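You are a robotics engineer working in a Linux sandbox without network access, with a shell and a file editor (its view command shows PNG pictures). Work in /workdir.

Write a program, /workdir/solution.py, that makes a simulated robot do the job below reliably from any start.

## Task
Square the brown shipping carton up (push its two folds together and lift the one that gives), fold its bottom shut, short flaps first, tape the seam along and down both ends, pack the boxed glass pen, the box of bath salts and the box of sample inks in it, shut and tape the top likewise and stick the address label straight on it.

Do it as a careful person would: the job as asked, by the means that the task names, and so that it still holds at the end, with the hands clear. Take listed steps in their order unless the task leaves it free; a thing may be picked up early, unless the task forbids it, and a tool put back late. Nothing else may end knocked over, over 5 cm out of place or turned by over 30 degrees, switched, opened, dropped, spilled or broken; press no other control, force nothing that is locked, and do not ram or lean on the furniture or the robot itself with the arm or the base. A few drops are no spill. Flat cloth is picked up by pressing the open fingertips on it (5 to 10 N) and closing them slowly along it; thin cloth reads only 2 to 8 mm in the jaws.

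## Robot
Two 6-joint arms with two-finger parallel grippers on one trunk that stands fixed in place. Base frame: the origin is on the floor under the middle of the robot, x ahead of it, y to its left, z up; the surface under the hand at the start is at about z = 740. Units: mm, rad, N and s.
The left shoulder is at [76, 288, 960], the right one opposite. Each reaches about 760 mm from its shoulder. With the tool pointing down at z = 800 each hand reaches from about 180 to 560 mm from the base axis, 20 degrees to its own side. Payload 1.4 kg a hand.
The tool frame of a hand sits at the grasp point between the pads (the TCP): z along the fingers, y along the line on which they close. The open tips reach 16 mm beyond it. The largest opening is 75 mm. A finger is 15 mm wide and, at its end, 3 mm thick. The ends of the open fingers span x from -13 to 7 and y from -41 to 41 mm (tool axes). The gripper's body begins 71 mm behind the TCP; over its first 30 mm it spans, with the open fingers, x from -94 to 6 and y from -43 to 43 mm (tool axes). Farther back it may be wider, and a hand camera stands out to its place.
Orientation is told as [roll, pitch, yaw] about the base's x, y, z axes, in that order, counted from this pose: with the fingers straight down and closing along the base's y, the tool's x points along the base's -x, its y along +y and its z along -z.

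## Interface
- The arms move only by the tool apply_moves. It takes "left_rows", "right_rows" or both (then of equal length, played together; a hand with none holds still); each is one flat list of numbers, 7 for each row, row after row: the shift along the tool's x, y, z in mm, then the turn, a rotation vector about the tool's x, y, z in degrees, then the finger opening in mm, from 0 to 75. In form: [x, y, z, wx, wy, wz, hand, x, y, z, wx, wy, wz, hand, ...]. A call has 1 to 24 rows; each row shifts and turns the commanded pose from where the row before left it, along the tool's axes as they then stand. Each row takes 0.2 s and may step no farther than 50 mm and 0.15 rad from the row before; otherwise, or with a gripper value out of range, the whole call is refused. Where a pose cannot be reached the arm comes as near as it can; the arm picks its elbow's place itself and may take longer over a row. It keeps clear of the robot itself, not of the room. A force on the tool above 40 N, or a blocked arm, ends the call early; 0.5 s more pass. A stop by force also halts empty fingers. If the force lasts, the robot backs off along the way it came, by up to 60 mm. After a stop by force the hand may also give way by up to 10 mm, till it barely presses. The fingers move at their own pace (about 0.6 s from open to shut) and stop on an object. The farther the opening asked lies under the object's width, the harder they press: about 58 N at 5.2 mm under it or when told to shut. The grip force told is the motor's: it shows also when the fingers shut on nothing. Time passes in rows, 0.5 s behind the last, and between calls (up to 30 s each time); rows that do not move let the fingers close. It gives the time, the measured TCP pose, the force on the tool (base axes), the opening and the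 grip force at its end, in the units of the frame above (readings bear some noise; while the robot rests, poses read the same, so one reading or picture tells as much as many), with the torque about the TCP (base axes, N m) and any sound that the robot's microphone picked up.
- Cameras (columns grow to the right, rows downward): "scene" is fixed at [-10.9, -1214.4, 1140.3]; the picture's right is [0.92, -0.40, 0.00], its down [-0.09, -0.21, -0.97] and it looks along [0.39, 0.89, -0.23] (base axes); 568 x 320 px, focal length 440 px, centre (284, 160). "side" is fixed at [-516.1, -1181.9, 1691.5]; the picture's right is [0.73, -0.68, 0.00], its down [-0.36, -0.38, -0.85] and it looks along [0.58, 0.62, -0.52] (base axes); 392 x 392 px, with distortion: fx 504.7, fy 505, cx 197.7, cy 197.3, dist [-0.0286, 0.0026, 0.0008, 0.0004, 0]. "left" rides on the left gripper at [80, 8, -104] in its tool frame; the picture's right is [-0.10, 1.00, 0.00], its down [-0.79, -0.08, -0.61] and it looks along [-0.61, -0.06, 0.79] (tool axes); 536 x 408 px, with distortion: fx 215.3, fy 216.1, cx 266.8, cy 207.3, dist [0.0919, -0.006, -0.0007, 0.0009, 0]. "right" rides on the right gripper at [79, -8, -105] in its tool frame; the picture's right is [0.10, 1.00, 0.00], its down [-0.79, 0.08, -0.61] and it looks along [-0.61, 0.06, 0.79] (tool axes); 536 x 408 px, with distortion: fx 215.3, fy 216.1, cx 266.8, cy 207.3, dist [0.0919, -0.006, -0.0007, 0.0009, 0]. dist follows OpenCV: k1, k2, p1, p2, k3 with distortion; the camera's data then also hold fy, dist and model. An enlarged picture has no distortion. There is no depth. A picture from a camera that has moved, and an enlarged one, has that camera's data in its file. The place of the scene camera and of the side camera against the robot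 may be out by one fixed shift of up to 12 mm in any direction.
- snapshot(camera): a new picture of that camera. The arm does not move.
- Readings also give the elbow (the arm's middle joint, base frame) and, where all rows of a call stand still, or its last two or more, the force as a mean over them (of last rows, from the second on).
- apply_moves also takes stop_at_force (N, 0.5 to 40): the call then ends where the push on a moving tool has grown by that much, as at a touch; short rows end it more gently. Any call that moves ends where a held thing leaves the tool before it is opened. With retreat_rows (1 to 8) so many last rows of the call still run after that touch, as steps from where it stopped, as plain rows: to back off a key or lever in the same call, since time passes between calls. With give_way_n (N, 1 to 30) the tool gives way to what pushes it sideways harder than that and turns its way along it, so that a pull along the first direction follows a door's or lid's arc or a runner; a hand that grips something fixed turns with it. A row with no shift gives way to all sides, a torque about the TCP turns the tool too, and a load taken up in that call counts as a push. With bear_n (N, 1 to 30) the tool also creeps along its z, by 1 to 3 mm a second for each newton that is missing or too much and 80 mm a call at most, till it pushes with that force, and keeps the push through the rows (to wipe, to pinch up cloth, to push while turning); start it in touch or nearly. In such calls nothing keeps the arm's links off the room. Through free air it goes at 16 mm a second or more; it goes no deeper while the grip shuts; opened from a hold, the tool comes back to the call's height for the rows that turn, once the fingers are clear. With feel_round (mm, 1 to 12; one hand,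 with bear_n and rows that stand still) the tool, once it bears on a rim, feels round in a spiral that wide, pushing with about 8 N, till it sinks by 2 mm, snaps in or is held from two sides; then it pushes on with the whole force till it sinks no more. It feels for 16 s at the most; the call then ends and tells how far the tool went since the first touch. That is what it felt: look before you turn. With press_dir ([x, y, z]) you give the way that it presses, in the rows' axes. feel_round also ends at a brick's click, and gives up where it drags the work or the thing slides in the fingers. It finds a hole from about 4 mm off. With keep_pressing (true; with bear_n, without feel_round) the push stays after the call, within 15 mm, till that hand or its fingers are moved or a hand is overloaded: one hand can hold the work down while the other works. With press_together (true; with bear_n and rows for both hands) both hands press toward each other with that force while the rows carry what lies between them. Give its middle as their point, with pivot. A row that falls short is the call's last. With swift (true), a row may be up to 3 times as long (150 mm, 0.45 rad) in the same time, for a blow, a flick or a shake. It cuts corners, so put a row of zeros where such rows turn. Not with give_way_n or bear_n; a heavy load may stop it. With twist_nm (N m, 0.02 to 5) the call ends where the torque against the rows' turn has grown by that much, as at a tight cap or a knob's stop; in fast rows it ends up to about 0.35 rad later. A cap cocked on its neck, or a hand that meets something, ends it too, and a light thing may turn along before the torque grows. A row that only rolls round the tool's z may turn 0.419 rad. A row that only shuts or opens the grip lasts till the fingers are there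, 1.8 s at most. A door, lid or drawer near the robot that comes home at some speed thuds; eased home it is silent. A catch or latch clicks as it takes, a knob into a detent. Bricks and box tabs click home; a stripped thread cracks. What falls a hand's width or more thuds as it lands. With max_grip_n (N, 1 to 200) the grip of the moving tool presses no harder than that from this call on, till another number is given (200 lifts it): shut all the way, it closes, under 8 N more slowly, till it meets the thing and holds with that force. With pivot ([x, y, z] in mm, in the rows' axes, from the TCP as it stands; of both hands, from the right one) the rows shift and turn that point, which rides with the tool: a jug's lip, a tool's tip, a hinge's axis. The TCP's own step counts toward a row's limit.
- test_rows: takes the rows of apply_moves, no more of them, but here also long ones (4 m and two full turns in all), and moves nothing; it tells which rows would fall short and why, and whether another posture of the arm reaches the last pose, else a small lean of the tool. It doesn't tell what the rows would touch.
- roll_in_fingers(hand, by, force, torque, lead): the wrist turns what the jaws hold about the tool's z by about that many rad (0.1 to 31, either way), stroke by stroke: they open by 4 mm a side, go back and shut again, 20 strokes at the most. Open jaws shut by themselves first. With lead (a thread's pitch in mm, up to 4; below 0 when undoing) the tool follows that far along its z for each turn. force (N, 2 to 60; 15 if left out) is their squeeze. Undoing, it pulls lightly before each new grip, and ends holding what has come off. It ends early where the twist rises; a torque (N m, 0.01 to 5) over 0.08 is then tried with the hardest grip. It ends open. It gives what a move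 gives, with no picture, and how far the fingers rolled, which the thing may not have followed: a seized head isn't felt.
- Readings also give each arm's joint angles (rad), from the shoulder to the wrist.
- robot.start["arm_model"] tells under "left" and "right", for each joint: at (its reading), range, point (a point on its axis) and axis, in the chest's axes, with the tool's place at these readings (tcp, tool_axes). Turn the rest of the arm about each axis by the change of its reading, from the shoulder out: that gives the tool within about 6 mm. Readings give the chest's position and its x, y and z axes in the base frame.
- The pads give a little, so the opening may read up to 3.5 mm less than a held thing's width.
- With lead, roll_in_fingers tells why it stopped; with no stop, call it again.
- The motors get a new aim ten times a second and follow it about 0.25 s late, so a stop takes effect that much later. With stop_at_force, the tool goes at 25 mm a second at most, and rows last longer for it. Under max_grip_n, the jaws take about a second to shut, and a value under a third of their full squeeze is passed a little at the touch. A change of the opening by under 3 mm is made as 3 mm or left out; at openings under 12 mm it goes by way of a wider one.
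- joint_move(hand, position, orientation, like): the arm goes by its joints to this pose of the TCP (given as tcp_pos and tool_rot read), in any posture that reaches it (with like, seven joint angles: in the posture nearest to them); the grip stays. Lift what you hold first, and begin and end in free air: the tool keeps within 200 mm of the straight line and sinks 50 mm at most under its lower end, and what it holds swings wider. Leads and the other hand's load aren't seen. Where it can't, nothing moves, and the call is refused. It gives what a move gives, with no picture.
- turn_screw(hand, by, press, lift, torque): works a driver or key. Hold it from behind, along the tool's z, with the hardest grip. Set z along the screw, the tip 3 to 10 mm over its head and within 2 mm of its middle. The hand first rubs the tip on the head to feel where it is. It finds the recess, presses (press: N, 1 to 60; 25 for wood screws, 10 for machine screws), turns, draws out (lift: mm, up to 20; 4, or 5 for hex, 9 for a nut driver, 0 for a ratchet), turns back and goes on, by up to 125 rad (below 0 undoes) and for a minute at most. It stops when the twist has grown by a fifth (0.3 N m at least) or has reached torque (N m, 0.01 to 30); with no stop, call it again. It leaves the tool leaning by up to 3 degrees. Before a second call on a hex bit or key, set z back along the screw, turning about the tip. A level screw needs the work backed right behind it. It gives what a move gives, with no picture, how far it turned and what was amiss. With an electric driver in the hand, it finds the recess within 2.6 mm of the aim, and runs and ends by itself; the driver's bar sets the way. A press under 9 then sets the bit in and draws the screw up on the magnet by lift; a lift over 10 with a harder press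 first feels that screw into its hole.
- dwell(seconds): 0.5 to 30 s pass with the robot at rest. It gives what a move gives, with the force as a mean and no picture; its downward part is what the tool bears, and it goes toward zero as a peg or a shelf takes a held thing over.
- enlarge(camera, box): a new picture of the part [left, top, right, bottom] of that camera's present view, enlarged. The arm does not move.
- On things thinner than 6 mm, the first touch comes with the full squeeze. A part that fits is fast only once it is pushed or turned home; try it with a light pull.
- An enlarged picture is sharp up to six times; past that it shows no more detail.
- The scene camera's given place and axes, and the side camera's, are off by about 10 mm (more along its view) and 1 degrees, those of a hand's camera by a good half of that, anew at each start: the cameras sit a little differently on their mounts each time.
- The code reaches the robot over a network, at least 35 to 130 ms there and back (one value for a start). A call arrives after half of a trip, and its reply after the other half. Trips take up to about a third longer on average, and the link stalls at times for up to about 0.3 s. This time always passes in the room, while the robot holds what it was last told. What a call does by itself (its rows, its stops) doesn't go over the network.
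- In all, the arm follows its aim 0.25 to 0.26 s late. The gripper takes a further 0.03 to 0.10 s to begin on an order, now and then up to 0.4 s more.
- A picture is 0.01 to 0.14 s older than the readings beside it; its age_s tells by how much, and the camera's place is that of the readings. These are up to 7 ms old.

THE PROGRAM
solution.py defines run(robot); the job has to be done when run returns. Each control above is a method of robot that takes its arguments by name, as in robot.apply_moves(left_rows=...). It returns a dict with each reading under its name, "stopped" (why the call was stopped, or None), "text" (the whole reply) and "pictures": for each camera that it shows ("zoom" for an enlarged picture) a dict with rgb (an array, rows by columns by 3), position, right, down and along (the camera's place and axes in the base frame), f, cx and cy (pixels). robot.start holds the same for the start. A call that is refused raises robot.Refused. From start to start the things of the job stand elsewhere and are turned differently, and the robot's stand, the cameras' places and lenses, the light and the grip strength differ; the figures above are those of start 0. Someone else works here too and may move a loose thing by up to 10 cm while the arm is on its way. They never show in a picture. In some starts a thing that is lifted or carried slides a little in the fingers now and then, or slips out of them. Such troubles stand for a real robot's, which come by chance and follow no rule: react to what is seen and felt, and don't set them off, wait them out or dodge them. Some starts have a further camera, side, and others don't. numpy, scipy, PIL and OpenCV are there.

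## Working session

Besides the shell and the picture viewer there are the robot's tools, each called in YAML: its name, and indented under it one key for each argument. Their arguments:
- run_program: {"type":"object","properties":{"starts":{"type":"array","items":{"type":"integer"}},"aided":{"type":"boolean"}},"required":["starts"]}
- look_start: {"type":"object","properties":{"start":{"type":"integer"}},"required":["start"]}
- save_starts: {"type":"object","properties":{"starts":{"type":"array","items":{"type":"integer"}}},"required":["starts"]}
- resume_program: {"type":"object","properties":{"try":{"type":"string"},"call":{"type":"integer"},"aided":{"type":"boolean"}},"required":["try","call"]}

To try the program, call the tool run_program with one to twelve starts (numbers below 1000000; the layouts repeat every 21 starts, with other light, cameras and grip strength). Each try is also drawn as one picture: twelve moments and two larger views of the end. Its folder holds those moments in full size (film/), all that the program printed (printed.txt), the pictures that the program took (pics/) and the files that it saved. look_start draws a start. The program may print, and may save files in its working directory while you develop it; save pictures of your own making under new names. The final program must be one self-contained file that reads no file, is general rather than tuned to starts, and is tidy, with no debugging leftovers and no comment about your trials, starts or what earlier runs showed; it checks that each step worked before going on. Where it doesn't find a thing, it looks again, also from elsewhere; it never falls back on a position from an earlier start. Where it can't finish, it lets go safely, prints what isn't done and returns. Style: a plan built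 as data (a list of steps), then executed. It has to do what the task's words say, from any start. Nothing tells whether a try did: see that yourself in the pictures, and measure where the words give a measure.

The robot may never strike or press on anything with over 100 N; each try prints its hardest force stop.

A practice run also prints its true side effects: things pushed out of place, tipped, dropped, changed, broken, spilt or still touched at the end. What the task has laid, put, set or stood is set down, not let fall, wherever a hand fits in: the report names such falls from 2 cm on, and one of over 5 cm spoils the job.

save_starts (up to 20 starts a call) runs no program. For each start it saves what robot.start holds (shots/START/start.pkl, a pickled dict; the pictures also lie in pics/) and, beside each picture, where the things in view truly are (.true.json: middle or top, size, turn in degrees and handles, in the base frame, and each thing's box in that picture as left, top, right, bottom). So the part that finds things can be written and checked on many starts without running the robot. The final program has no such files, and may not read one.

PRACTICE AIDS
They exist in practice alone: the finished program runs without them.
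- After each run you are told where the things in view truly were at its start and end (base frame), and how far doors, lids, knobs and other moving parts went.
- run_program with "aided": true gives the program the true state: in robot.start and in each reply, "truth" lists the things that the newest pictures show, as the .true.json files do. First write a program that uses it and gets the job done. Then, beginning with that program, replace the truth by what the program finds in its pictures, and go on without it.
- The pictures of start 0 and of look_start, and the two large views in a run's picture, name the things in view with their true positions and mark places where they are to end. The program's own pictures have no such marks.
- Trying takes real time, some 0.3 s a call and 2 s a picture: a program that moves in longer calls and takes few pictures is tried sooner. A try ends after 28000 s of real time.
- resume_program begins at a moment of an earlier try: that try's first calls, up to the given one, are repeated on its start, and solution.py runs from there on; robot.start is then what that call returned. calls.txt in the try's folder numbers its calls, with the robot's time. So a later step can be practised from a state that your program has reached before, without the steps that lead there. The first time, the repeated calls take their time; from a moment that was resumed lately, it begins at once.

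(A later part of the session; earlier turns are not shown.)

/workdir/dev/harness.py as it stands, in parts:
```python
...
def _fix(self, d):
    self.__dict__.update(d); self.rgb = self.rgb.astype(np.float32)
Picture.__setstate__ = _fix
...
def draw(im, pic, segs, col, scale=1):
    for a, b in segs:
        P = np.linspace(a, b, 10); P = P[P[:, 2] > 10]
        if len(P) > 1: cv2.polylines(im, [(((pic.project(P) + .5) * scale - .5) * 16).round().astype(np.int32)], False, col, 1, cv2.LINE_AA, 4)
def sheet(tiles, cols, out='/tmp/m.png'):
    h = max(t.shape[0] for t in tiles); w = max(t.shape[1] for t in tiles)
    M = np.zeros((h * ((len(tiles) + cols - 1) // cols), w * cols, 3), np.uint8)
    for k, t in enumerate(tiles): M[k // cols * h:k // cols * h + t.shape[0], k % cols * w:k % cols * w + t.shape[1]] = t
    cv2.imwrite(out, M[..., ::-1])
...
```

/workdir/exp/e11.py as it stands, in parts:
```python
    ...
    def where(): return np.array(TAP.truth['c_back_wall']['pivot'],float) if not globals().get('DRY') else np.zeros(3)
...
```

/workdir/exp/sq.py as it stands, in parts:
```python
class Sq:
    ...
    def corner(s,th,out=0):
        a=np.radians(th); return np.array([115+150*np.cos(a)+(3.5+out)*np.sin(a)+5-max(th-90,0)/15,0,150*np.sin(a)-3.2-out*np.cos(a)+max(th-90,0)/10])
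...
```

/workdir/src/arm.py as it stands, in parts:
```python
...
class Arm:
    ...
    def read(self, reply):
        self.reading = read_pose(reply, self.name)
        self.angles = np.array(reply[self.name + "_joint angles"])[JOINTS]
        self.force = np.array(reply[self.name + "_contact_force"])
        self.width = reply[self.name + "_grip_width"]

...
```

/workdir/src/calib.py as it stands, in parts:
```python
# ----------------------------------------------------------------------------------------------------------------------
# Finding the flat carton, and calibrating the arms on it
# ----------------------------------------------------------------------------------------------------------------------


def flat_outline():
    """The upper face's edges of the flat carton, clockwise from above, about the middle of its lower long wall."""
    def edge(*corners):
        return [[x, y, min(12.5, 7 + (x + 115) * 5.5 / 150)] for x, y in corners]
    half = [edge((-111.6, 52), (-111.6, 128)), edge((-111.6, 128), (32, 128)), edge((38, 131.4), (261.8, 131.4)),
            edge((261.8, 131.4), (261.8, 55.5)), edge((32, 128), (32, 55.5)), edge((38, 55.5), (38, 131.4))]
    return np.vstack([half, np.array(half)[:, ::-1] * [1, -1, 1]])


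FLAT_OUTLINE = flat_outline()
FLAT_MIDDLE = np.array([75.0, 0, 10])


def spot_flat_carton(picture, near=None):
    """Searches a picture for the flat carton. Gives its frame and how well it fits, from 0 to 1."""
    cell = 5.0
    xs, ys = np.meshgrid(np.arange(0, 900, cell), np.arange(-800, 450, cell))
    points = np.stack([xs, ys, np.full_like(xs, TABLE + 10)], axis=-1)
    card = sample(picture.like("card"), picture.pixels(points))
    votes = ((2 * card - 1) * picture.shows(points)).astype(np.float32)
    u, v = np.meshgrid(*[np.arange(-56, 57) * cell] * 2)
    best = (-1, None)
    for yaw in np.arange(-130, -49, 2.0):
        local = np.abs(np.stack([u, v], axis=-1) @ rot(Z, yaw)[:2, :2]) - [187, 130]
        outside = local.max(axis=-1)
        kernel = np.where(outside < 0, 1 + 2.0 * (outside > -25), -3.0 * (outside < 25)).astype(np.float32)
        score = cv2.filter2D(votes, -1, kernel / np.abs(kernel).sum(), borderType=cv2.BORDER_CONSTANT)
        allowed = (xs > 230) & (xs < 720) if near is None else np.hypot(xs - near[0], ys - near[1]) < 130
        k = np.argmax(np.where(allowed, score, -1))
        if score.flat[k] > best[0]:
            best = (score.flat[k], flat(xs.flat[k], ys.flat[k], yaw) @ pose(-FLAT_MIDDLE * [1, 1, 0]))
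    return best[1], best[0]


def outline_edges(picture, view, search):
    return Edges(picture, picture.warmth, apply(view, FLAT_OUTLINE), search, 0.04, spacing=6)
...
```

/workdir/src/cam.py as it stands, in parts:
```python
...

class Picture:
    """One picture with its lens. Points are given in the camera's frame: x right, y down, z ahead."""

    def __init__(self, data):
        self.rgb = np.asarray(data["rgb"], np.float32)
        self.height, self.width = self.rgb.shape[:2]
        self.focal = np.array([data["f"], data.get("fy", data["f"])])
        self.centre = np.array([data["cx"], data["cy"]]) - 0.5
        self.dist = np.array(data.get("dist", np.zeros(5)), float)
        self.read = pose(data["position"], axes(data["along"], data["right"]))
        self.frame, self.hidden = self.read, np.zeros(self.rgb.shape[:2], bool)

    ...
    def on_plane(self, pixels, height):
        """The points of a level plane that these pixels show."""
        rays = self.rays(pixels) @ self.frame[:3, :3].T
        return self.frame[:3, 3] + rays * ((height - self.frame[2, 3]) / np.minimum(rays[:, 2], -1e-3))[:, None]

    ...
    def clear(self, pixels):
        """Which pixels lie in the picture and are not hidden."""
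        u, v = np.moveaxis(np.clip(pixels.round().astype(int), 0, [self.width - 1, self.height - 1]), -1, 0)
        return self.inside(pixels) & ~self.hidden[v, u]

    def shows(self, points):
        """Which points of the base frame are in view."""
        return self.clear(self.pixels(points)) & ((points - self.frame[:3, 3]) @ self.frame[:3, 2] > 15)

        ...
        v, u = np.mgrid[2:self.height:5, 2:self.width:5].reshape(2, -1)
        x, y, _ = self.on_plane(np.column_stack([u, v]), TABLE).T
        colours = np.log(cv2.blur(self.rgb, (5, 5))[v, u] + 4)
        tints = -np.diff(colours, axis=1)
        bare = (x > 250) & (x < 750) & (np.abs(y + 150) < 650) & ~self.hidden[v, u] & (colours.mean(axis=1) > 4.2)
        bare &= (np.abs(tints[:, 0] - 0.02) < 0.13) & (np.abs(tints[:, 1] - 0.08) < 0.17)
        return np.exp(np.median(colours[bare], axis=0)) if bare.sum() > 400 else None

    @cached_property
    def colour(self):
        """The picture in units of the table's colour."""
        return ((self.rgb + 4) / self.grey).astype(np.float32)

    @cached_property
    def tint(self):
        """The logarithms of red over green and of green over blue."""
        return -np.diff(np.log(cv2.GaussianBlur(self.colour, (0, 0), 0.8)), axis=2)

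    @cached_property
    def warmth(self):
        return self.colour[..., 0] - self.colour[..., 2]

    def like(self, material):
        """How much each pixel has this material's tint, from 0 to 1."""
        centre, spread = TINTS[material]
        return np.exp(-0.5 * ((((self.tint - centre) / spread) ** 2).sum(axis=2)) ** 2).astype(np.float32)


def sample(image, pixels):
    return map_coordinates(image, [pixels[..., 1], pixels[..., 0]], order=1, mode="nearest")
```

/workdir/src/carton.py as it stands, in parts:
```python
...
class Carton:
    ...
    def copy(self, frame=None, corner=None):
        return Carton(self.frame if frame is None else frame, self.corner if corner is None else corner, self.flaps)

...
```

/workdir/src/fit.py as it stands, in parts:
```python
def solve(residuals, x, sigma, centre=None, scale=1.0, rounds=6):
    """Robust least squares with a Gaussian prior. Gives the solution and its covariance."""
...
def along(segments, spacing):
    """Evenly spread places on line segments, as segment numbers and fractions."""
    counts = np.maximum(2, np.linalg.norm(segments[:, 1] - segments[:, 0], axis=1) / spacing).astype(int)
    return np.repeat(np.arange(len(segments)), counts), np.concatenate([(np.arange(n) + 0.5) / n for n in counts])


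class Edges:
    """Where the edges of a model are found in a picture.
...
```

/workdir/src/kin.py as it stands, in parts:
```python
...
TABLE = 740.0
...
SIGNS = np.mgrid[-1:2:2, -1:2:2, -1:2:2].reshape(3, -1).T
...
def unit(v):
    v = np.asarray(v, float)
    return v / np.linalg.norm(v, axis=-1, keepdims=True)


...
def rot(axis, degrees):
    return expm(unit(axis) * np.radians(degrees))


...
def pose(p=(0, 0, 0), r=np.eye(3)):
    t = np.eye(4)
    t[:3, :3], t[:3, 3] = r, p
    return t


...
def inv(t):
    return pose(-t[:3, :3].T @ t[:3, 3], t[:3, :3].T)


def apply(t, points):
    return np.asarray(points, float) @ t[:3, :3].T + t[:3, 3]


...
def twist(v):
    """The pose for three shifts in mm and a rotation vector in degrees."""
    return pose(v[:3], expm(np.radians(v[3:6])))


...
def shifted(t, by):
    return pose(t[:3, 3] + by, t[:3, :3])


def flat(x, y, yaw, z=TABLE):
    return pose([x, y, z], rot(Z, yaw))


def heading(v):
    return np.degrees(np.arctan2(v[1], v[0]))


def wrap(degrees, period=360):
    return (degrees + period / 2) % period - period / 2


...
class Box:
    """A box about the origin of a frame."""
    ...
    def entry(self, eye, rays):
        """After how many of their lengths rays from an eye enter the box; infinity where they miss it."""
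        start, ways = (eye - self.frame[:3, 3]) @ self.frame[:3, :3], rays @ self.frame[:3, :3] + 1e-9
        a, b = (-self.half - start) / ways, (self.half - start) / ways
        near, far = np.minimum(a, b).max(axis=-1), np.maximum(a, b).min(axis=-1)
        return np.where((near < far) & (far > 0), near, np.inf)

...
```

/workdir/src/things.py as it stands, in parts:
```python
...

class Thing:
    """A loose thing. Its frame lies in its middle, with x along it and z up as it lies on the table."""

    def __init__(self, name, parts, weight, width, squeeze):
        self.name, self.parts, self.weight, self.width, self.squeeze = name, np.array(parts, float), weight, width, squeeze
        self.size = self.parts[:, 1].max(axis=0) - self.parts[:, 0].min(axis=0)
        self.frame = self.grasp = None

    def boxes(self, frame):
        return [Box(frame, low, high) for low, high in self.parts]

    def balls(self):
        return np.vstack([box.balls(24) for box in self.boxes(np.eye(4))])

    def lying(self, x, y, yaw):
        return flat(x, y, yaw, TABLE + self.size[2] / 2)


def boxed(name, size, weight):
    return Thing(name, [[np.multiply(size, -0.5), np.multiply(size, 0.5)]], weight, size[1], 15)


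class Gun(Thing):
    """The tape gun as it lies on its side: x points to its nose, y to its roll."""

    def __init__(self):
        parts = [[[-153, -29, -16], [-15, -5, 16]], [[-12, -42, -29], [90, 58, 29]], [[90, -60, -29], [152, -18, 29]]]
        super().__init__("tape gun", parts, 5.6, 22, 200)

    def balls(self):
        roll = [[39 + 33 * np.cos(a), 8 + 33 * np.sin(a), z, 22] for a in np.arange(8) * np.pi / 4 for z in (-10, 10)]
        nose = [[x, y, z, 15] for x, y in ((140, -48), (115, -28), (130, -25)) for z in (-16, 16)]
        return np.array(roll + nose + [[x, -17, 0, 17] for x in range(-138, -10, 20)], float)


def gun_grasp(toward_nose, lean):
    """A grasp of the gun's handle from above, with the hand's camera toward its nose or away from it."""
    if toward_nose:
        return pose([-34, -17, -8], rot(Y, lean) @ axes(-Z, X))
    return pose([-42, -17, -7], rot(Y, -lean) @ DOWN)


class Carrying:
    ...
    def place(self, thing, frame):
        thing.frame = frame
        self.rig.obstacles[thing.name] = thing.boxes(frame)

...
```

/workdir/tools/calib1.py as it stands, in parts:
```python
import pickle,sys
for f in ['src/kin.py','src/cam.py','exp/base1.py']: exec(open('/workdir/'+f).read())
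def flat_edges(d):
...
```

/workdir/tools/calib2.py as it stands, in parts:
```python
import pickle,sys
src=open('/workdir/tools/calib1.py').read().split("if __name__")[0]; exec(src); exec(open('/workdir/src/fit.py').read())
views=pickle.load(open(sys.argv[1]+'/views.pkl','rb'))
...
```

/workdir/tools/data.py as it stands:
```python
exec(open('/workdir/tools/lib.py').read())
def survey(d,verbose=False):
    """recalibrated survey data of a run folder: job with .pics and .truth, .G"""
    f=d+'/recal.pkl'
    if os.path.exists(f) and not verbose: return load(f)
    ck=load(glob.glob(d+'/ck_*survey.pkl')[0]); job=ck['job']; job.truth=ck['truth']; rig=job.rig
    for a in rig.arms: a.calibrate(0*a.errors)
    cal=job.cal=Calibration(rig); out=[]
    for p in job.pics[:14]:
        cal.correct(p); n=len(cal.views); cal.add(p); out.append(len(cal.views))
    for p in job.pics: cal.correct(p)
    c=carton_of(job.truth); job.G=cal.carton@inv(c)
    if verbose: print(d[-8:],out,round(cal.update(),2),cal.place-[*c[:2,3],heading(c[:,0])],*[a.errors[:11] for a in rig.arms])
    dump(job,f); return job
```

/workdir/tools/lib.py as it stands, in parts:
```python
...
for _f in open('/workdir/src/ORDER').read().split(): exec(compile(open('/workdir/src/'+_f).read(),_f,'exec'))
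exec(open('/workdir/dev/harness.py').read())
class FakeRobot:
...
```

View /workdir/pics/m.png

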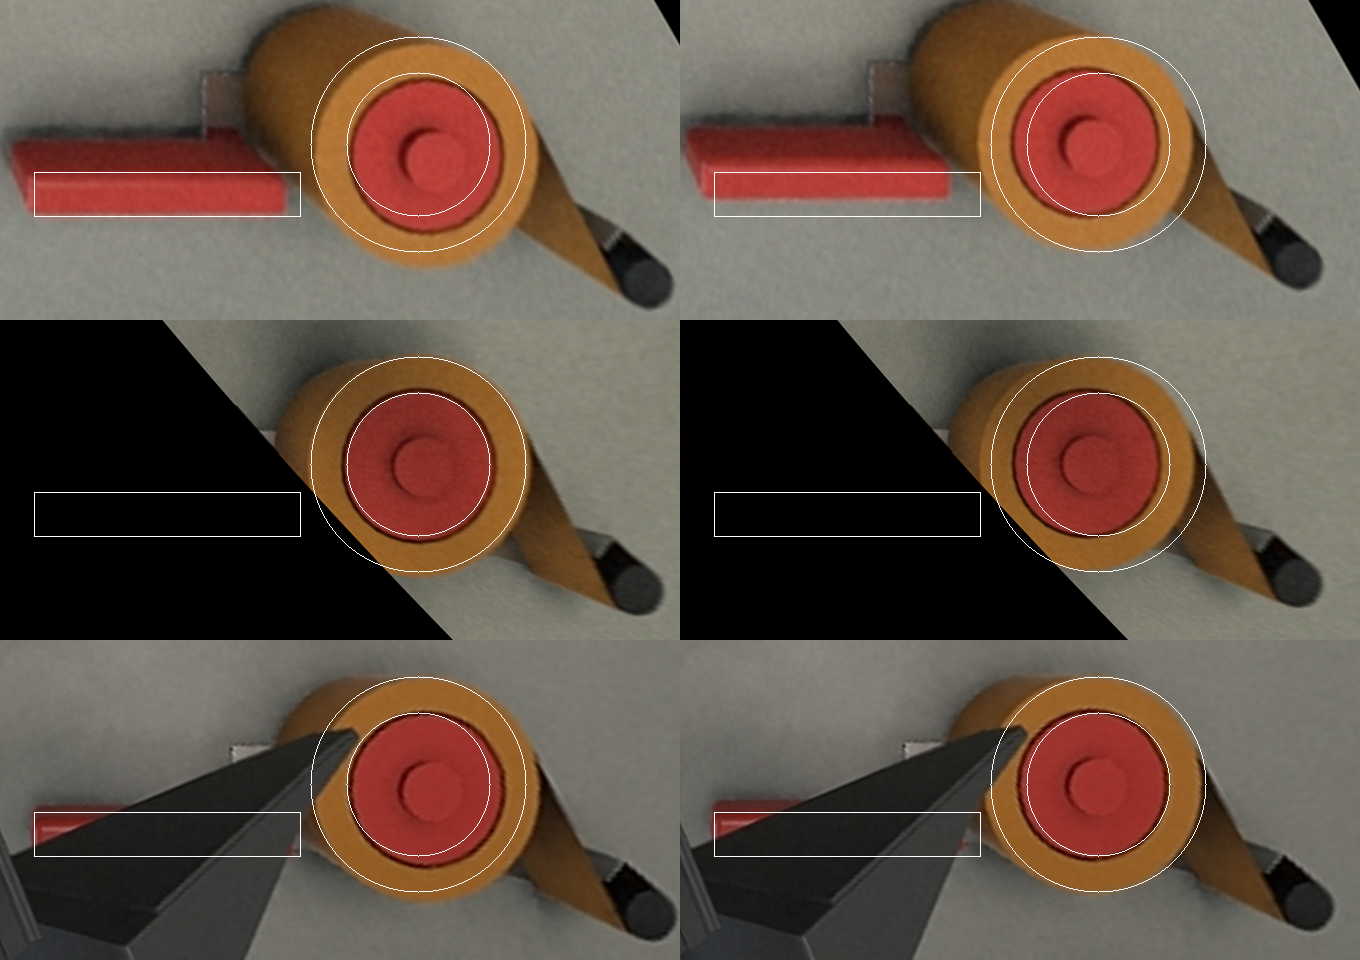

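```bash
cd /workdir && python3 - <<'P'
def sub(f,a,b,n=1):
    s=open(f).read(); assert a in s,(f,a); open(f,'w').write(s.replace(a,b,n))
s=open('src/cam.py').read()
a=s.index('TINTS ='); b=s.index('\n',a)
s=s[:a]+'''Colour = namedtuple("Colour", "hue leeway strength")
CARD, TAPE, RED = Colour(54, 20, 0.32), Colour(58, 14, 0.8), Colour(2, 26, 0.6)
PURPLE, YELLOW, TEAL, WHITE = Colour(-62, 25, 0.55), Colour(79, 11, 0.8), Colour(-176, 25, 0.6), None'''+s[b:]
a=s.index('    def like('); b=s.index('\n\ndef sample')
s=s[:a]+'''    @cached_property
    def brightness(self):
        """The logarithm of the brightness, 0 for the table."""
        return np.log(self.colour.mean(axis=2))

    def like(self, colour):
        """How much each pixel has this colour, from 0 to 1."""
        if colour not in self.likes:
            if colour is WHITE:
                self.likes[colour] = np.clip(self.brightness + 0.5, 0, 1.2)
            else:
                strength, aside = np.moveaxis(self.tint @ rot(Z, colour.hue)[:2, :2].astype(np.float32), -1, 0)
                astray = np.degrees(np.arctan2(np.abs(aside), strength)) / colour.leeway
                self.likes[colour] = np.clip(strength / colour.strength, 0, 1) * np.clip(3 - 2.5 * astray, 0, 1)
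        return self.likes[colour]
'''+s[b:]
s=s.replace("self.frame, self.hidden = self.read, np.zeros(self.rgb.shape[:2], bool)","self.frame, self.hidden, self.likes = self.read, np.zeros(self.rgb.shape[:2], bool), {}")
open('src/cam.py','w').write(s)
sub('src/calib.py','picture.like("card")','picture.like(CARD)')
sub('dev/harness.py',"self.rgb = self.rgb.astype(np.float32)","self.rgb = self.rgb.astype(np.float32); self.likes = {}")
open('src/fit.py','a').write('''

BOX_EDGES = np.array([[corner, corner | bit] for bit in (4, 2, 1) for corner in range(8) if not corner & bit])
Fit = namedtuple("Fit", "x share count spread")


class Outline:
    """The outer outline of a group of boxes as a picture shows it, with the boxes on its right.

    Parts of it that lie behind the other boxes, or within so many pixels of another part, are left out."""

    def __init__(self, picture, boxes, others=(), apart=2.0):
        self.picture, self.boxes, self.others, self.apart = picture, boxes, others, apart
        self.eye, shared = picture.frame[:3, 3], np.equal(*SIGNS[BOX_EDGES.T])
        picks = []
        for k, box in enumerate(boxes):
            facing = SIGNS[BOX_EDGES[:, 0]] * apply(inv(box.frame), self.eye) > box.half
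            rim = BOX_EDGES[(facing & shared).sum(axis=1) == 1]
            a, b = (box.corners() - self.eye)[rim.T]
            picks.append(8 * k + np.where((np.cross(a, b) @ (box.frame[:3, 3] - self.eye) > 0)[:, None], rim, rim[:, ::-1]))
        self.picks = np.vstack(picks)
        self.segments = self.moved(np.vstack([box.corners() for box in boxes]))
        self.outward = unit(np.cross(self.segments[:, 1], self.segments[:, 0]))

    def moved(self, corners):
        """Its segments in the camera's frame, for other places of the boxes' corners."""
        return apply(inv(self.picture.frame), corners[self.picks])

    def hidden(self, points, index):
        pixel = self.outward[index] * np.linalg.norm(points, axis=1, keepdims=True) / self.picture.focal[0]
        rays = (points + np.multiply.outer([0.5, self.apart], pixel)) @ self.picture.frame[:3, :3].T
        return np.any([np.isfinite(box.entry(self.eye, rays)) for box in self.boxes]
                      + [box.entry(self.eye, rays) < 1 for box in self.others], axis=(0, 1))

    def flanks(self, offset, spacing):
        """Points of the base frame so many mm inside and outside of the outline."""
        index, part = along(self.segments, spacing)
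        points = self.segments[index, 0] + part[:, None] * (self.segments[index, 1] - self.segments[index, 0])
        keep = ~self.hidden(points, index)
        return apply(self.picture.frame, points[keep] + np.multiply.outer([-offset, offset], self.outward[index[keep]]))


def sweep(pictures, colour, shape, frames, reach, step, plane=(X, Y)):
    """The frame at which a shape's outline fits a colour best, among these and their shifts in a plane."""
    grid = np.arange(-reach, reach + 0.1, step)
    shifts = np.stack(np.meshgrid(grid, grid), axis=-1).reshape(-1, 2) @ np.array(plane)
    scores = np.zeros((len(frames), len(shifts)))
    for picture in pictures:
        like = cv2.GaussianBlur(picture.like(colour), (0, 0), 1.5)
        for k, frame in enumerate(frames):
            boxes = shape(frame)
            spacing = max(box.half.max() for box in boxes) / 5
            points = Outline(picture, boxes).flanks(0.7 * step, spacing)[:, None] + shifts[:, None]
            pixels = picture.pixels(points)
            u, v = np.moveaxis(np.clip(pixels.round().astype(int), 0, [picture.width - 1, picture.height - 1]), -1, 0)
            scores[k] += (np.subtract(*like[v, u]) * picture.clear(pixels).all(axis=0)).sum(axis=1)
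    k, shift = np.unravel_index(scores.argmax(), scores.shape)
    return shifted(frames[k], shifts[shift])


def fit_outline(pictures, colour, shape, spread, others=(), searches=(9, 5, 3)):
    """Lays the outline of shape(x) on the edges of a colour. x is expected near 0, within its spread."""
    x = np.zeros(len(spread))
    for search in searches:
        outlines = [Outline(picture, shape(x), others, search) for picture in pictures]
        found = [Edges(o.picture, o.picture.like(colour), o.segments, search, 0.06, hidden=o.hidden) for o in outlines]

        def residuals(x):
            corners = np.vstack([box.corners() for box in shape(x)])
            return np.concatenate([edges.residuals(outline.moved(corners)) for outline, edges in zip(outlines, found)])
        x, covariance = solve(residuals, x, spread, scale=search / 3, rounds=3)
    count = (np.abs(residuals(x)) < 2.5).sum()
    return Fit(x, count / max(sum(edges.expected.sum() for edges in found), 1), count, np.sqrt(np.diag(covariance)))
''')
P
cat > /tmp/t.py <<'P'
exec(open('/workdir/tools/data.py').read())
np.set_printoptions(precision=1)
def disc(f,c,r,z): return [Box(f@pose([*c,z],rot(Z,a)),[-r,-r*.199,-.5],[r,r*.199,0]) for a in np.arange(8)*22.5]
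for d in sorted(glob.glob('/workdir/runs/056*')):
    job=survey(d); T=lambda k:job.G@pose(job.truth[k]['centre'],rot(Z,job.truth[k]['yaw']))
    pl=lambda f,x:f@twist(np.r_[x[0],x[1],0,0,0,x[2]])
    for k,col,sz in (('pen',PURPLE,[200,44,33]),('bath_salts',YELLOW,[100,55,40]),('sample_inks',TEAL,[80,52,45]),('address_label',WHITE,[76,114,.4])):
        h=np.array(sz)/2; f=T(k); out=[]
        for p in job.pics:
            if p.shows(Box(f,-h,h).corners()).mean()>.85:
                r=fit_outline([p],col,lambda x:[Box(pl(f,x),-h,h)],[20,20,10]); out.append(f"{p.arm.name[0]}{np.linalg.norm(p.frame[:3,3]-f[:3,3]):.0f}{f[:3,:3][:2,:2]@r.x[:2]}{r.x[2]:.1f}/{r.share:.2f}")
        print(d[-3:],k[:5],*out[-5:])
    f=T('red_tape_gun')
    sh=lambda x:disc(pl(f,x),(39,8),37+x[3],22+x[4])+[Box(pl(f,x),[-153+x[5],-28+x[6],-14+x[7]],[-20+x[8],-6+x[9],14+x[10]])]
    ps=[p for p in job.pics if p.arm.name=='right' and p.shows(apply(f,[[39,8,22],[-100,-17,14]])).all()]
    r=fit_outline(ps,RED,sh,[10,10,5]+[5]*8,others=[Box(f,[-5,-35,-25],[80,50,20])]); print('gun',len(ps),r)
P
python3 /tmp/t.py
```

```text
rt0 pen
rt0 bath_ l457[ 5.3 -1.2]0.1/1.00
rt0 sampl l420[ 2.7 -1.3]-1.5/0.81 l302[ 1.2 -1.4]-1.0/0.99 l402[ 2.9 -1.4]-1.4/0.80 l472[ 5.6 -2.2]-1.0/1.00 l365[ 4.5 -1. ]0.2/1.00
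rt0 addre l489[ 4.7 -2.3]-0.5/1.00 l365[ 3.6 -2.2]-0.4/1.00
gun 1 Fit(x=array([-4.4, -3.2,  0.1, -1.7, -0.7,  0.8,  0.6, -0.8, -0.6, -0.1,  0.4]), share=np.float64(0.9836065573770492), count=np.int64(120), spread=array([2.8, 1.6, 0.8, 0.8, 3.4, 2.7, 2.5, 4.1, 3. , 2.3, 3.7]))
t15 pen r629[5.4 6.8]-0.1/1.00 l402[-1.3  5.3]0.1/0.99
t15 bath_ l435[1.1 3.4]-0.6/1.00
t15 sampl l487[-0.7  3.4]-6.9/0.81 l484[-4.3  6.2]-2.2/0.93
t15 addre l414[-4.5  4.5]-0.7/0.97
gun 2 Fit(x=array([-4.3, -0.8,  0.4, -2.2,  3.3,  3.8,  0.4, -1. , -2.3, -1.4,  2.2]), share=np.float64(0.9601593625498008), count=np.int64(241), spread=array([1.3, 1.1, 0.7, 0.6, 1.1, 1.6, 2.1, 1.1, 2.1, 1.9, 0.9]))
rt7 pen l394[-0.2  1.5]-0.4/1.00
rt7 bath_ r611[ 3.2 -0.9]-0.3/1.00 l373[4.7 0.3]-0.0/1.00
rt7 sampl r729[ 6.3 -0.2]9.4/0.45 l579[-2.  -2.4]-0.3/1.00 l423[-3.  -4.2]4.2/0.91
rt7 addre r584[-2.5 -4.1]-0.2/1.00 r651[-2.2 -3.4]0.2/1.00 l359[-4.6 -1.2]-0.1/1.00
gun 1 Fit(x=array([-1.8, -4.1,  0.3, -1.2,  1.2,  0.6, -0.4, -1.2, -1.9,  0.1,  0.9]), share=np.float64(0.9596774193548387), count=np.int64(119), spread=array([1.9, 3.4, 1.2, 0.8, 3.3, 2.3, 4. , 3.8, 2.1, 3.8, 3.5]))
rt9 pen r824[3.2 4.5]-2.8/1.00 r763[5.  8.7]-2.3/1.00 l401[ 2.7 -0. ]-1.6/0.93 l425[ 3.6 -1.5]-2.2/0.82
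rt9 bath_ r875[ 2.2 -6.3]-1.6/0.85 r889[8.9 9.5]-0.7/1.00 r815[ 1.2 -0.8]1.6/0.71 l507[ 2.9 -5.8]-3.3/0.97
rt9 sampl r689[ 3.7 -1.1]4.9/1.00 r705[3.2 0.7]1.6/1.00 r626[5.3 6.2]3.2/1.00 l404[0.9 0.6]0.9/0.90 l393[ 3.4 -2.8]-1.8/0.96
rt9 addre r755[-3.3 -9. ]-1.0/1.00 r636[-4.2 -8.9]-1.1/0.99 l567[-6.  -4.2]1.1/0.97
gun 3 Fit(x=array([-3.8, -1. ,  0.3, -1.2,  1.9,  3.4, -0.3, -3.5,  0.1, -1.8, -0.8]), share=np.float64(0.9568733153638814), count=np.int64(355), spread=array([1.3, 0.8, 0.5, 0.4, 1.2, 1.5, 1.4, 1.2, 1.7, 1.3, 1. ]))
```

```bash
cd /workdir && python3 - <<'P'
def sub(f,a,b,n=1):
    s=open(f).read(); assert a in s,(f,a); open(f,'w').write(s.replace(a,b,n))
s=open('src/cam.py').read()
a=s.index('Colour = namedtuple'); b=s.index('\n\n\nclass Picture')
s=s[:a]+'''HUES = {"card": (54, 20, 0.32), "red": (2, 26, 0.6), "purple": (-62, 25, 0.55), "yellow": (79, 11, 0.8),
        "teal": (-176, 25, 0.6)}                                  # the tint's angle, its leeway and its strength'''+s[b:]
a=s.index('        if colour not in self.likes'); b=s.index('\n\ndef sample')
s=s[:a]+'''        if colour not in self.likes:
            if colour == "white":
                like = np.clip(self.brightness + 0.5, 0, 1.2)
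            elif colour == "grey":
                like = np.clip(1.2 - np.linalg.norm(self.tint, axis=2) / 0.25, 0, 1) * np.clip(2 + 2.5 * self.brightness, 0, 1)
            else:
                hue, leeway, full = HUES[colour]
                strength, aside = np.moveaxis(self.tint @ rot(Z, hue)[:2, :2], -1, 0)
                like = np.clip(strength / full, 0, 1) * np.clip(3 - 2.5 * np.degrees(np.arctan2(np.abs(aside), strength)) / leeway, 0, 1)
            self.likes[colour] = like.astype(np.float32)
        return self.likes[colour]
'''+s[b:]
open('src/cam.py','w').write(s)
sub('src/calib.py','picture.like(CARD)','picture.like("card")')
sub('src/kin.py','''def heading(v):''','''def nudged(frame, x):
    """A frame shifted along its x and y, and turned about its z by so many degrees."""
    return frame @ flat(*x[:3], 0)


def heading(v):''')
sub('src/fit.py','''            spacing = max(box.half.max() for box in boxes) / 5
''','''            spacing = np.clip(max(box.half.max() for box in boxes) / 5, 8, 30)
''')
P
cat > /tmp/t.py <<'P'
exec(open('/workdir/tools/data.py').read())
np.set_printoptions(precision=1); tiles=[]
def over(p,boxes,col=(255,0,255)):
    im=p.rgb.astype(np.uint8).copy()
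    for b in boxes: draw(im,p,apply(inv(p.frame),b.corners()[BOX_EDGES]),col)
    return cv2.resize(im,None,fx=.62,fy=.62,interpolation=cv2.INTER_AREA)
for d in sorted(glob.glob('/workdir/runs/056*')):
    job=survey(d); ps=job.pics; t0=time.time()
    board=lambda f,x=(0,0,0):[Box(f@pose(r=rot(Y,24+x[0])),[0,-210-x[1],0],[3,210+x[1],290+x[2]])]
    f=sweep(ps[::2],'white',board,[flat(690,-290,y) for y in (-5,0,5)],180,15)
    r=fit_outline(ps,'white',lambda x:board(nudged(f,x),x[3:]),[15,15,5,5,5,15],searches=(12,6,3)); F=nudged(f,r.x); b=inv(job.G)@F
    print('board',b[:2,3],heading(b[:,0]),r.x[3:],r.share,time.time()-t0); t0=time.time()
    table=lambda f,x=(0,0):[Box(f,[0,0,-1],[700+x[0],1300+x[1],0])]
    g=sweep(ps[1::2],'grey',table,[flat(280,-920,y) for y in (-2,0,2)],165,15)
    s=fit_outline(ps,'grey',lambda x:table(nudged(g,x)),[15,15,3],searches=(12,6,3)); Tb=nudged(g,s.x); b=inv(job.G)@Tb
    print('table',b[:2,3],heading(b[:,0]),s.share,s.count,s.spread,time.time()-t0)
    tiles+=[over(p,table(Tb)+board(F,r.x[3:])) for p in [ps[3],ps[10]]+ps[14:]]
sheet(tiles,6,'/workdir/pics/m.png')
P
python3 /tmp/t.py
```

```text
board [ 576.7 -274. ] -0.2841447474840769 [4.4 0.3 9.5] 0.9224770642201835 0.3703184127807617
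table [ 180.8 -902.1] -0.7843361731001993 0.3432036097010716 1217 [0.3 0.9 0. ] 0.6885743141174316
board [ 639.8 -312.2] -3.429409440013308 [  3.    0.1 -14.3] 0.8626279863481229 0.35527729988098145
table [ 184.  -954.8] -0.4781188751053839 0.3636952298726527 1685 [0.3 0.7 0. ] 0.690011739730835
board [ 760.5 -273.8] 0.19518631571243594 [ 4.   0.5 -2.9] 0.8267090620031796 0.3574693202972412
table [ 285.6 -954.6] -0.3650959680052218 0.30425871099977225 1336 [0.4 0.4 0. ] 0.6704883575439453
board [ 859.8 -208.5] -2.8784460571248913 [  2.7   1.1 -17.7] 0.8546712802768166 0.3587911128997803
table [  383.1 -1032.3] -0.4245432747368235 0.25334075723830735 1365 [0.4 1.9 0. ] 0.6675512790679932
```

View /workdir/pics/m.png

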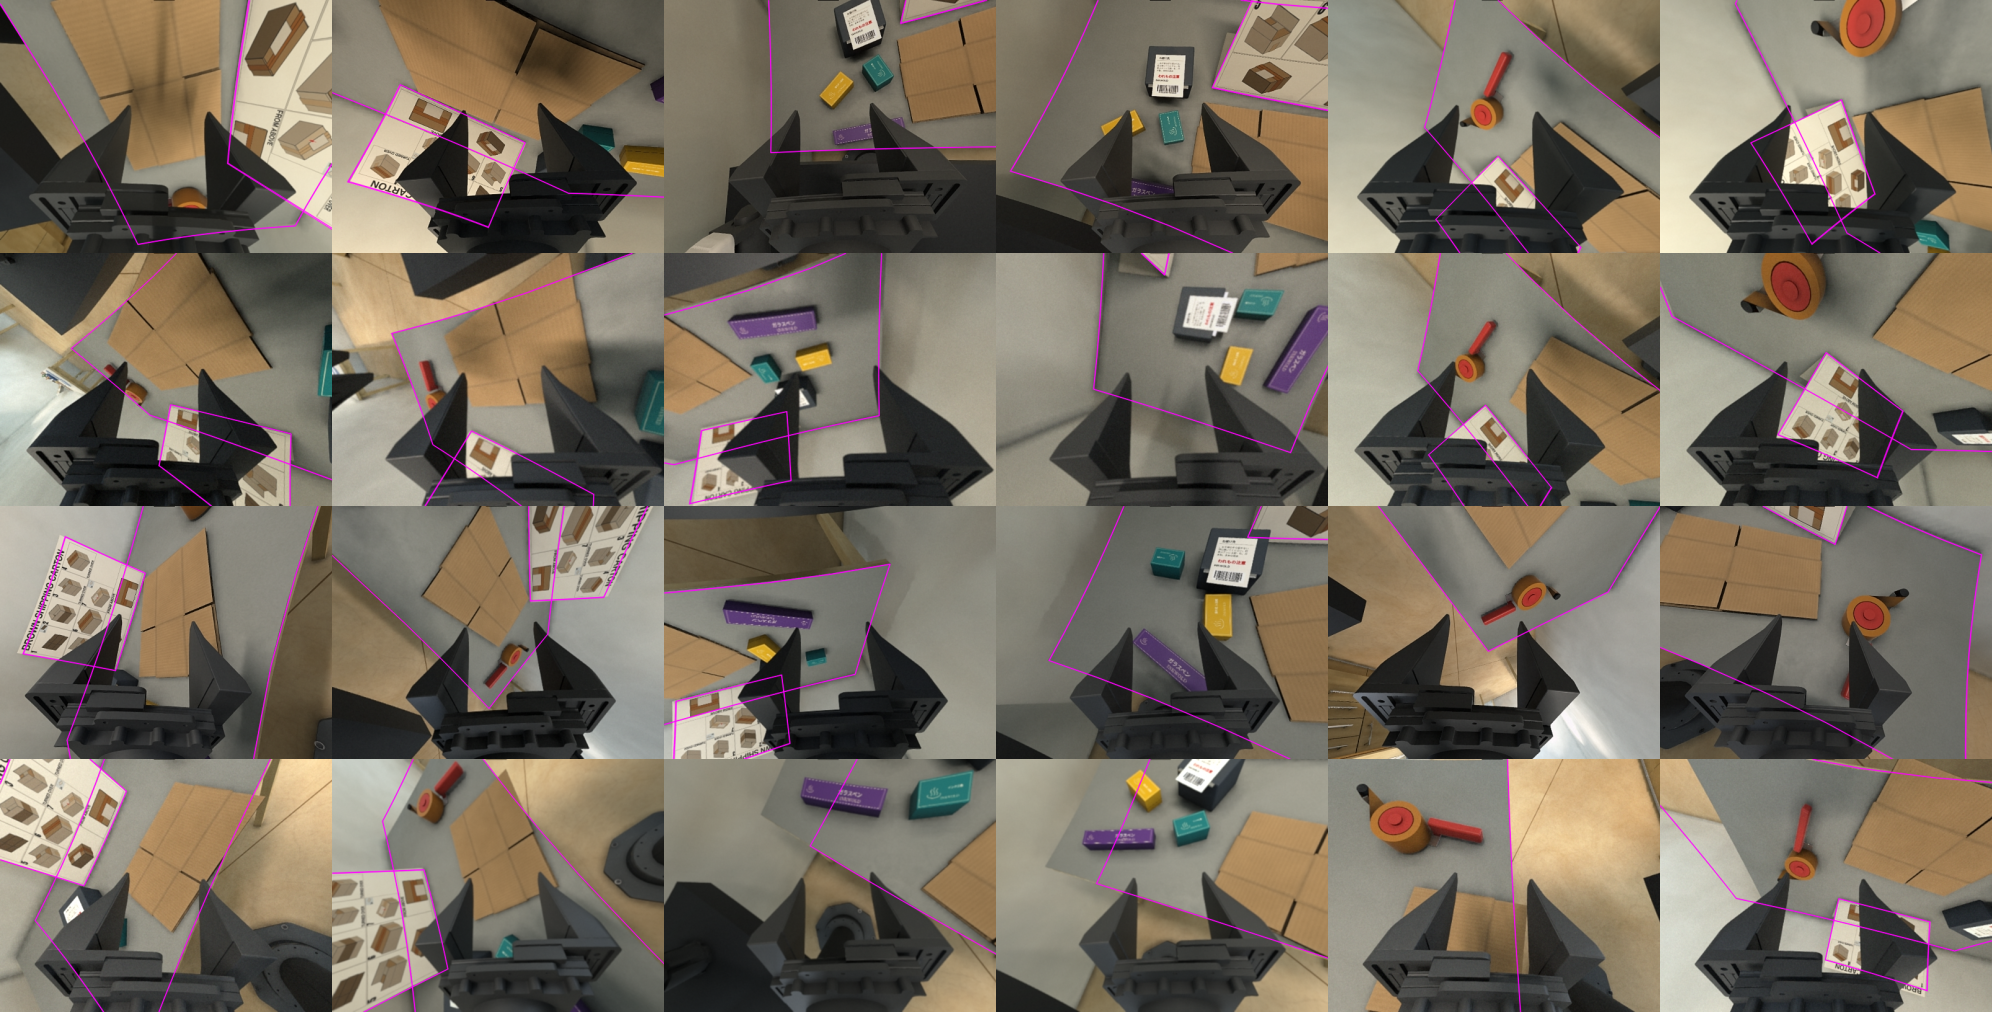

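```bash
cd /workdir && python3 - <<'P'
def sub(f,a,b,n=1):
    s=open(f).read(); assert a in s,(f,a); open(f,'w').write(s.replace(a,b,n))
s=open('src/things.py').read()
a=s.index('class Thing:'); b=s.index('def gun_grasp')
s=s[:a]+'''class Thing:
    """A loose thing. Its frame lies in its middle, with x along it and z up as it lies on the table."""

    yaws = np.arange(0, 180, 15)

    def __init__(self, name, colour, parts, weight, width, squeeze):
        self.name, self.colour, self.parts = name, colour, np.array(parts, float)
        self.weight, self.width, self.squeeze = weight, width, squeeze
        self.size = self.parts[:, 1].max(axis=0) - self.parts[:, 0].min(axis=0)
        self.frame = self.grasp = None

    def boxes(self, frame):
        return [Box(frame, low, high) for low, high in self.parts]

    def marks(self, frame):
        """The parts that have its colour."""
        return self.boxes(frame)

    def shades(self, frame):
        """Other parts of it, which may hide those."""
        return []

    def balls(self):
        return np.vstack([box.balls(24) for box in self.boxes(np.eye(4))])

    def lying(self, x, y, yaw):
        return flat(x, y, yaw, TABLE - self.parts[:, 0, 2].min())


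def boxed(name, colour, size, weight):
    return Thing(name, colour, [[np.multiply(size, -0.5), np.multiply(size, 0.5)]], weight, size[1], 15)


class Gun(Thing):
    """The tape gun as it lies on its side: x points to its nose, y to its roll."""

    yaws = np.arange(0, 360, 15)

    def __init__(self):
        parts = [[[-153, -29, -16], [-15, -5, 16]], [[-12, -42, -29], [90, 58, 29]], [[90, -60, -29], [152, -18, 29]]]
        super().__init__("tape gun", "red", parts, 5.6, 22, 200)

    def marks(self, frame):
        return disc(frame @ pose([38, 7.5, 0]), 35.5, 22.5, 23.5, 8) + [Box(frame, [-153, -28, -14], [-22, -6.5, 14])]

    def shades(self, frame):
        return disc(frame @ pose([38, 7.5, 0]), 54, -26, 21, 4)

    def balls(self):
        roll = [[39 + 33 * np.cos(a), 8 + 33 * np.sin(a), z, 22] for a in np.arange(8) * np.pi / 4 for z in (-10, 10)]
        nose = [[x, y, z, 15] for x, y in ((140, -48), (115, -28), (130, -25)) for z in (-16, 16)]
        return np.array(roll + nose + [[x, -17, 0, 17] for x in range(-138, -10, 20)], float)


def disc(frame, radius, low, high, count):
    """Boxes that together make a round slab."""
    half = radius * np.tan(np.pi / 2 / count)
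    return [Box(nudged(frame, [0, 0, 180 * k / count]), [-radius, -half, low], [radius, half, high]) for k in range(count)]


class Label(Thing):
    """The label on its feeder, with x pointing away from the end that juts out."""

    yaws = np.arange(-48, 49, 12)

    def __init__(self):
        super().__init__("label", "white", [[[-35, -60, -75], [85, 60, 0]], [[-58, -39, -3], [0, 39, 1]]], 0, 0, 200)

    def marks(self, frame):
        return [Box(frame, [-57, -38, -0.2], [57, 38, 0.2])]


'''+s[b:]
open('src/things.py','w').write(s)
open('src/sight.py','w').write('''# ----------------------------------------------------------------------------------------------------------------------
# Finding things in pictures
# ----------------------------------------------------------------------------------------------------------------------

TABLE_SIZE = np.array([700.0, 1300])


def line_contrast(pictures, frames, length):
    """For each frame, how clearly a straight edge runs along its y on the table."""
    points = frames[:, None] @ np.array([[side, y, 0, 1] for side in (-6, 6) for y in np.linspace(0, length, 60)])[..., None]
    points, total = points[..., :3, 0].reshape(len(frames), 2, -1, 3), np.zeros(len(frames))
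    for picture in pictures:
        pixels, shown = picture.pixels(points), picture.shows(points).all(axis=1)
        for channel in np.moveaxis(np.log(cv2.blur(picture.colour, (3, 3))), -1, 0):
            steps = np.clip(np.diff(sample(channel, pixels), axis=1)[:, 0], -0.1, 0.1)
            total += np.abs((steps * shown).sum(axis=1))
    return total


def find_table(pictures):
    """The frame at the table's near right corner."""
    fronts = np.array([flat(x, 0, yaw) @ pose(-900 * Y) for x in np.arange(120, 470, 5) for yaw in np.arange(-4, 4.1, 0.8)])
    front = fronts[line_contrast(pictures, fronts, 1200).argmax()]
    corners = np.array([front @ pose(Y * y) for y in np.arange(-160, 161, 5)])
    sides = sum(line_contrast(pictures, corners @ flat(0, y, -90, 0), 600) for y in (0, TABLE_SIZE[1]))
    return corners[sides.argmax()]


def board_face(frame):
    return [Box(frame @ pose(r=rot(Y, 28)), [0, -210, 0], [3, 210, 300])]


def find_board(pictures, table):
    """The frame in the middle of the foot of the board with the instructions, or None."""
    frames = [nudged(table, [450, TABLE_SIZE[1] / 2, yaw]) for yaw in (-6, 0, 6)]
    frame = sweep(pictures[::2], "white", board_face, frames, 180, 15)
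    fit = fit_outline(pictures, "white", lambda x: board_face(nudged(frame, x)), [15, 15, 5], searches=(12, 6, 3))
    return nudged(frame, fit.x) if fit.share > 0.5 and fit.count > 100 else None


def refined(thing, pictures, frame, others=()):
    """Where a thing lies that is expected within a few mm of a frame, or None."""
    fit = fit_outline(pictures, thing.colour, lambda x: thing.marks(nudged(frame, x)), [15, 15, 10], [*others, *thing.shades(frame)])
    return nudged(frame, fit.x) if fit.share > 0.72 and fit.count > 20 and fit.spread.max() < 2.5 else None


def best_views(pictures, points, count=2):
    """The pictures that show most of these points from nearest."""
    def worth(picture):
        return picture.shows(points).mean() ** 2 / np.linalg.norm(points.mean(axis=0) - picture.frame[:3, 3])
    return [picture for picture in sorted(pictures, key=worth, reverse=True)[:count] if worth(picture) > 0]


def spot(thing, pictures, others=(), near=None, reach=None):
    """Searches pictures for a thing on the table, by its colour or about a place. Gives its frame, or None."""
    if near is None:
        near, most = None, 60
        for picture in pictures:
            v, u = np.nonzero((picture.like(thing.colour) > 0.6) & ~picture.hidden)
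            points = picture.on_plane(np.column_stack([u, v]), TABLE + thing.size[2] * 0.7) if len(u) > most else np.zeros((0, 3))
            points = points[(np.abs(points[:, :2] - [520, -250]) < [400, 750]).all(axis=1)]
            if len(points) > most:
                near, most = np.median(points, axis=0), len(points)
        if near is None:
            return None
    reach = reach or 0.35 * thing.size[0]
    around = thing.lying(*near[:2], 0)[:3, 3] + SIGNS * [reach, reach, 0]
    frames = [thing.lying(*near[:2], yaw) for yaw in thing.yaws]
    frame = sweep(best_views(pictures, around, 3), thing.colour, thing.marks, frames, reach, 10)
    pictures = best_views(pictures, np.vstack([box.corners() for box in thing.marks(frame)[-2:]]))
    frame = sweep(pictures, thing.colour, thing.marks, [nudged(frame, [0, 0, yaw]) for yaw in (-10, -5, 0, 5, 10)], 12, 4)
    return refined(thing, pictures, frame, others) if pictures else None
''')
P
echo "kin.py cam.py fit.py arm.py rig.py carton.py calib.py handling.py things.py sight.py taping.py packing.py label.py" > src/ORDER
cat >> tools/data.py <<'P'
def over(p,boxes,col=(255,0,255),s=.62):
    im=p.rgb.astype(np.uint8).copy()
    for b in boxes: draw(im,p,apply(inv(p.frame),b.corners()[BOX_EDGES]),col)
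    return cv2.resize(im,None,fx=s,fy=s,interpolation=cv2.INTER_AREA)
def all_things(): return {'pen':boxed('pen','purple',[200,44,33],1),'bath_salts':boxed('bath salts','yellow',[100,55,40],2),'sample_inks':boxed('inks','teal',[80,52,45],1.5),'red_tape_gun':Gun(),'address_label':Label()}
P
cat > /tmp/sv.py <<'P'
exec(open('/workdir/tools/data.py').read())
np.set_printoptions(precision=0); tiles=[]
for d in sorted(sum((glob.glob('/workdir/runs/'+a+'*') for a in sys.argv[1:]),[])):
    job=survey(d); ps=job.pics; t0=time.time(); Gi=inv(job.G)
    Tb=find_table(ps); B=find_board(ps,Tb); t=Gi@Tb; b=Gi@B if B is not None else np.eye(4)
    out=[f"{d.split('start')[1]} G{heading(job.G[:,0]):.1f} table{t[:2,3]}{heading(t[:,0]):.1f} board{b[:2,3]}{heading(b[:,0]):.0f}"]; boxes=[Box(Tb,[0,0,-1],[700,1300,0])]
    for k,th in all_things().items():
        f=spot(th,ps) if th.name!='label' else spot(th,ps,near=[620,60],reach=220)
        tr=job.truth.get(k)
        if f is None or tr is None: out.append(k[:3]+(' NONE' if f is None else ' ?')); continue
        boxes+=th.marks(f); f=Gi@f; out.append(f"{f[:2,3]-tr['centre'][:2]}{wrap(heading(f[:,0])-tr['yaw']-90*(th.name=='label'),360 if 'gun' in k else 180):.1f}")
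    print(*out,round(time.time()-t0,1)); tiles+=[over(ps[k],boxes,s=.5) for k in (15,16)]
sheet(tiles,8,'/workdir/pics/m.png')
P
python3 /tmp/sv.py 056
```

```text
0 G2.3 table[ 286. -905.]1.7 board[ 577. -274.]-0 [3. 0.]-0.6 [ 5. -1.]0.1 [ 2. -2.]-0.6 [-5. -2.]0.6 add NONE 2.6
15 G0.4 table[ 186. -956.]0.4 board[ 640. -312.]-3 [-1.  5.]0.0 [-2.  5.]-1.5 [-4.  6.]-4.3 [-1. -2.]0.3 add NONE 2.3
7 G-0.3 table[ 284. -948.]-0.5 board[ 760. -274.]0 [ 3. -0.]0.6 [4. 0.]-0.3 [-2. -3.]0.7 [-1. -4.]0.1 [-4. -1.]-0.1 2.3
9 G-1.5 table[ 392. -859.]-0.1 board[ 858. -209.]-3 [ 3. -1.]-1.8 [ 2. -5.]-1.4 [ 2. -2.]-0.5 [-2. -0.]0.4 [-4. -6.]0.8 2.3
```

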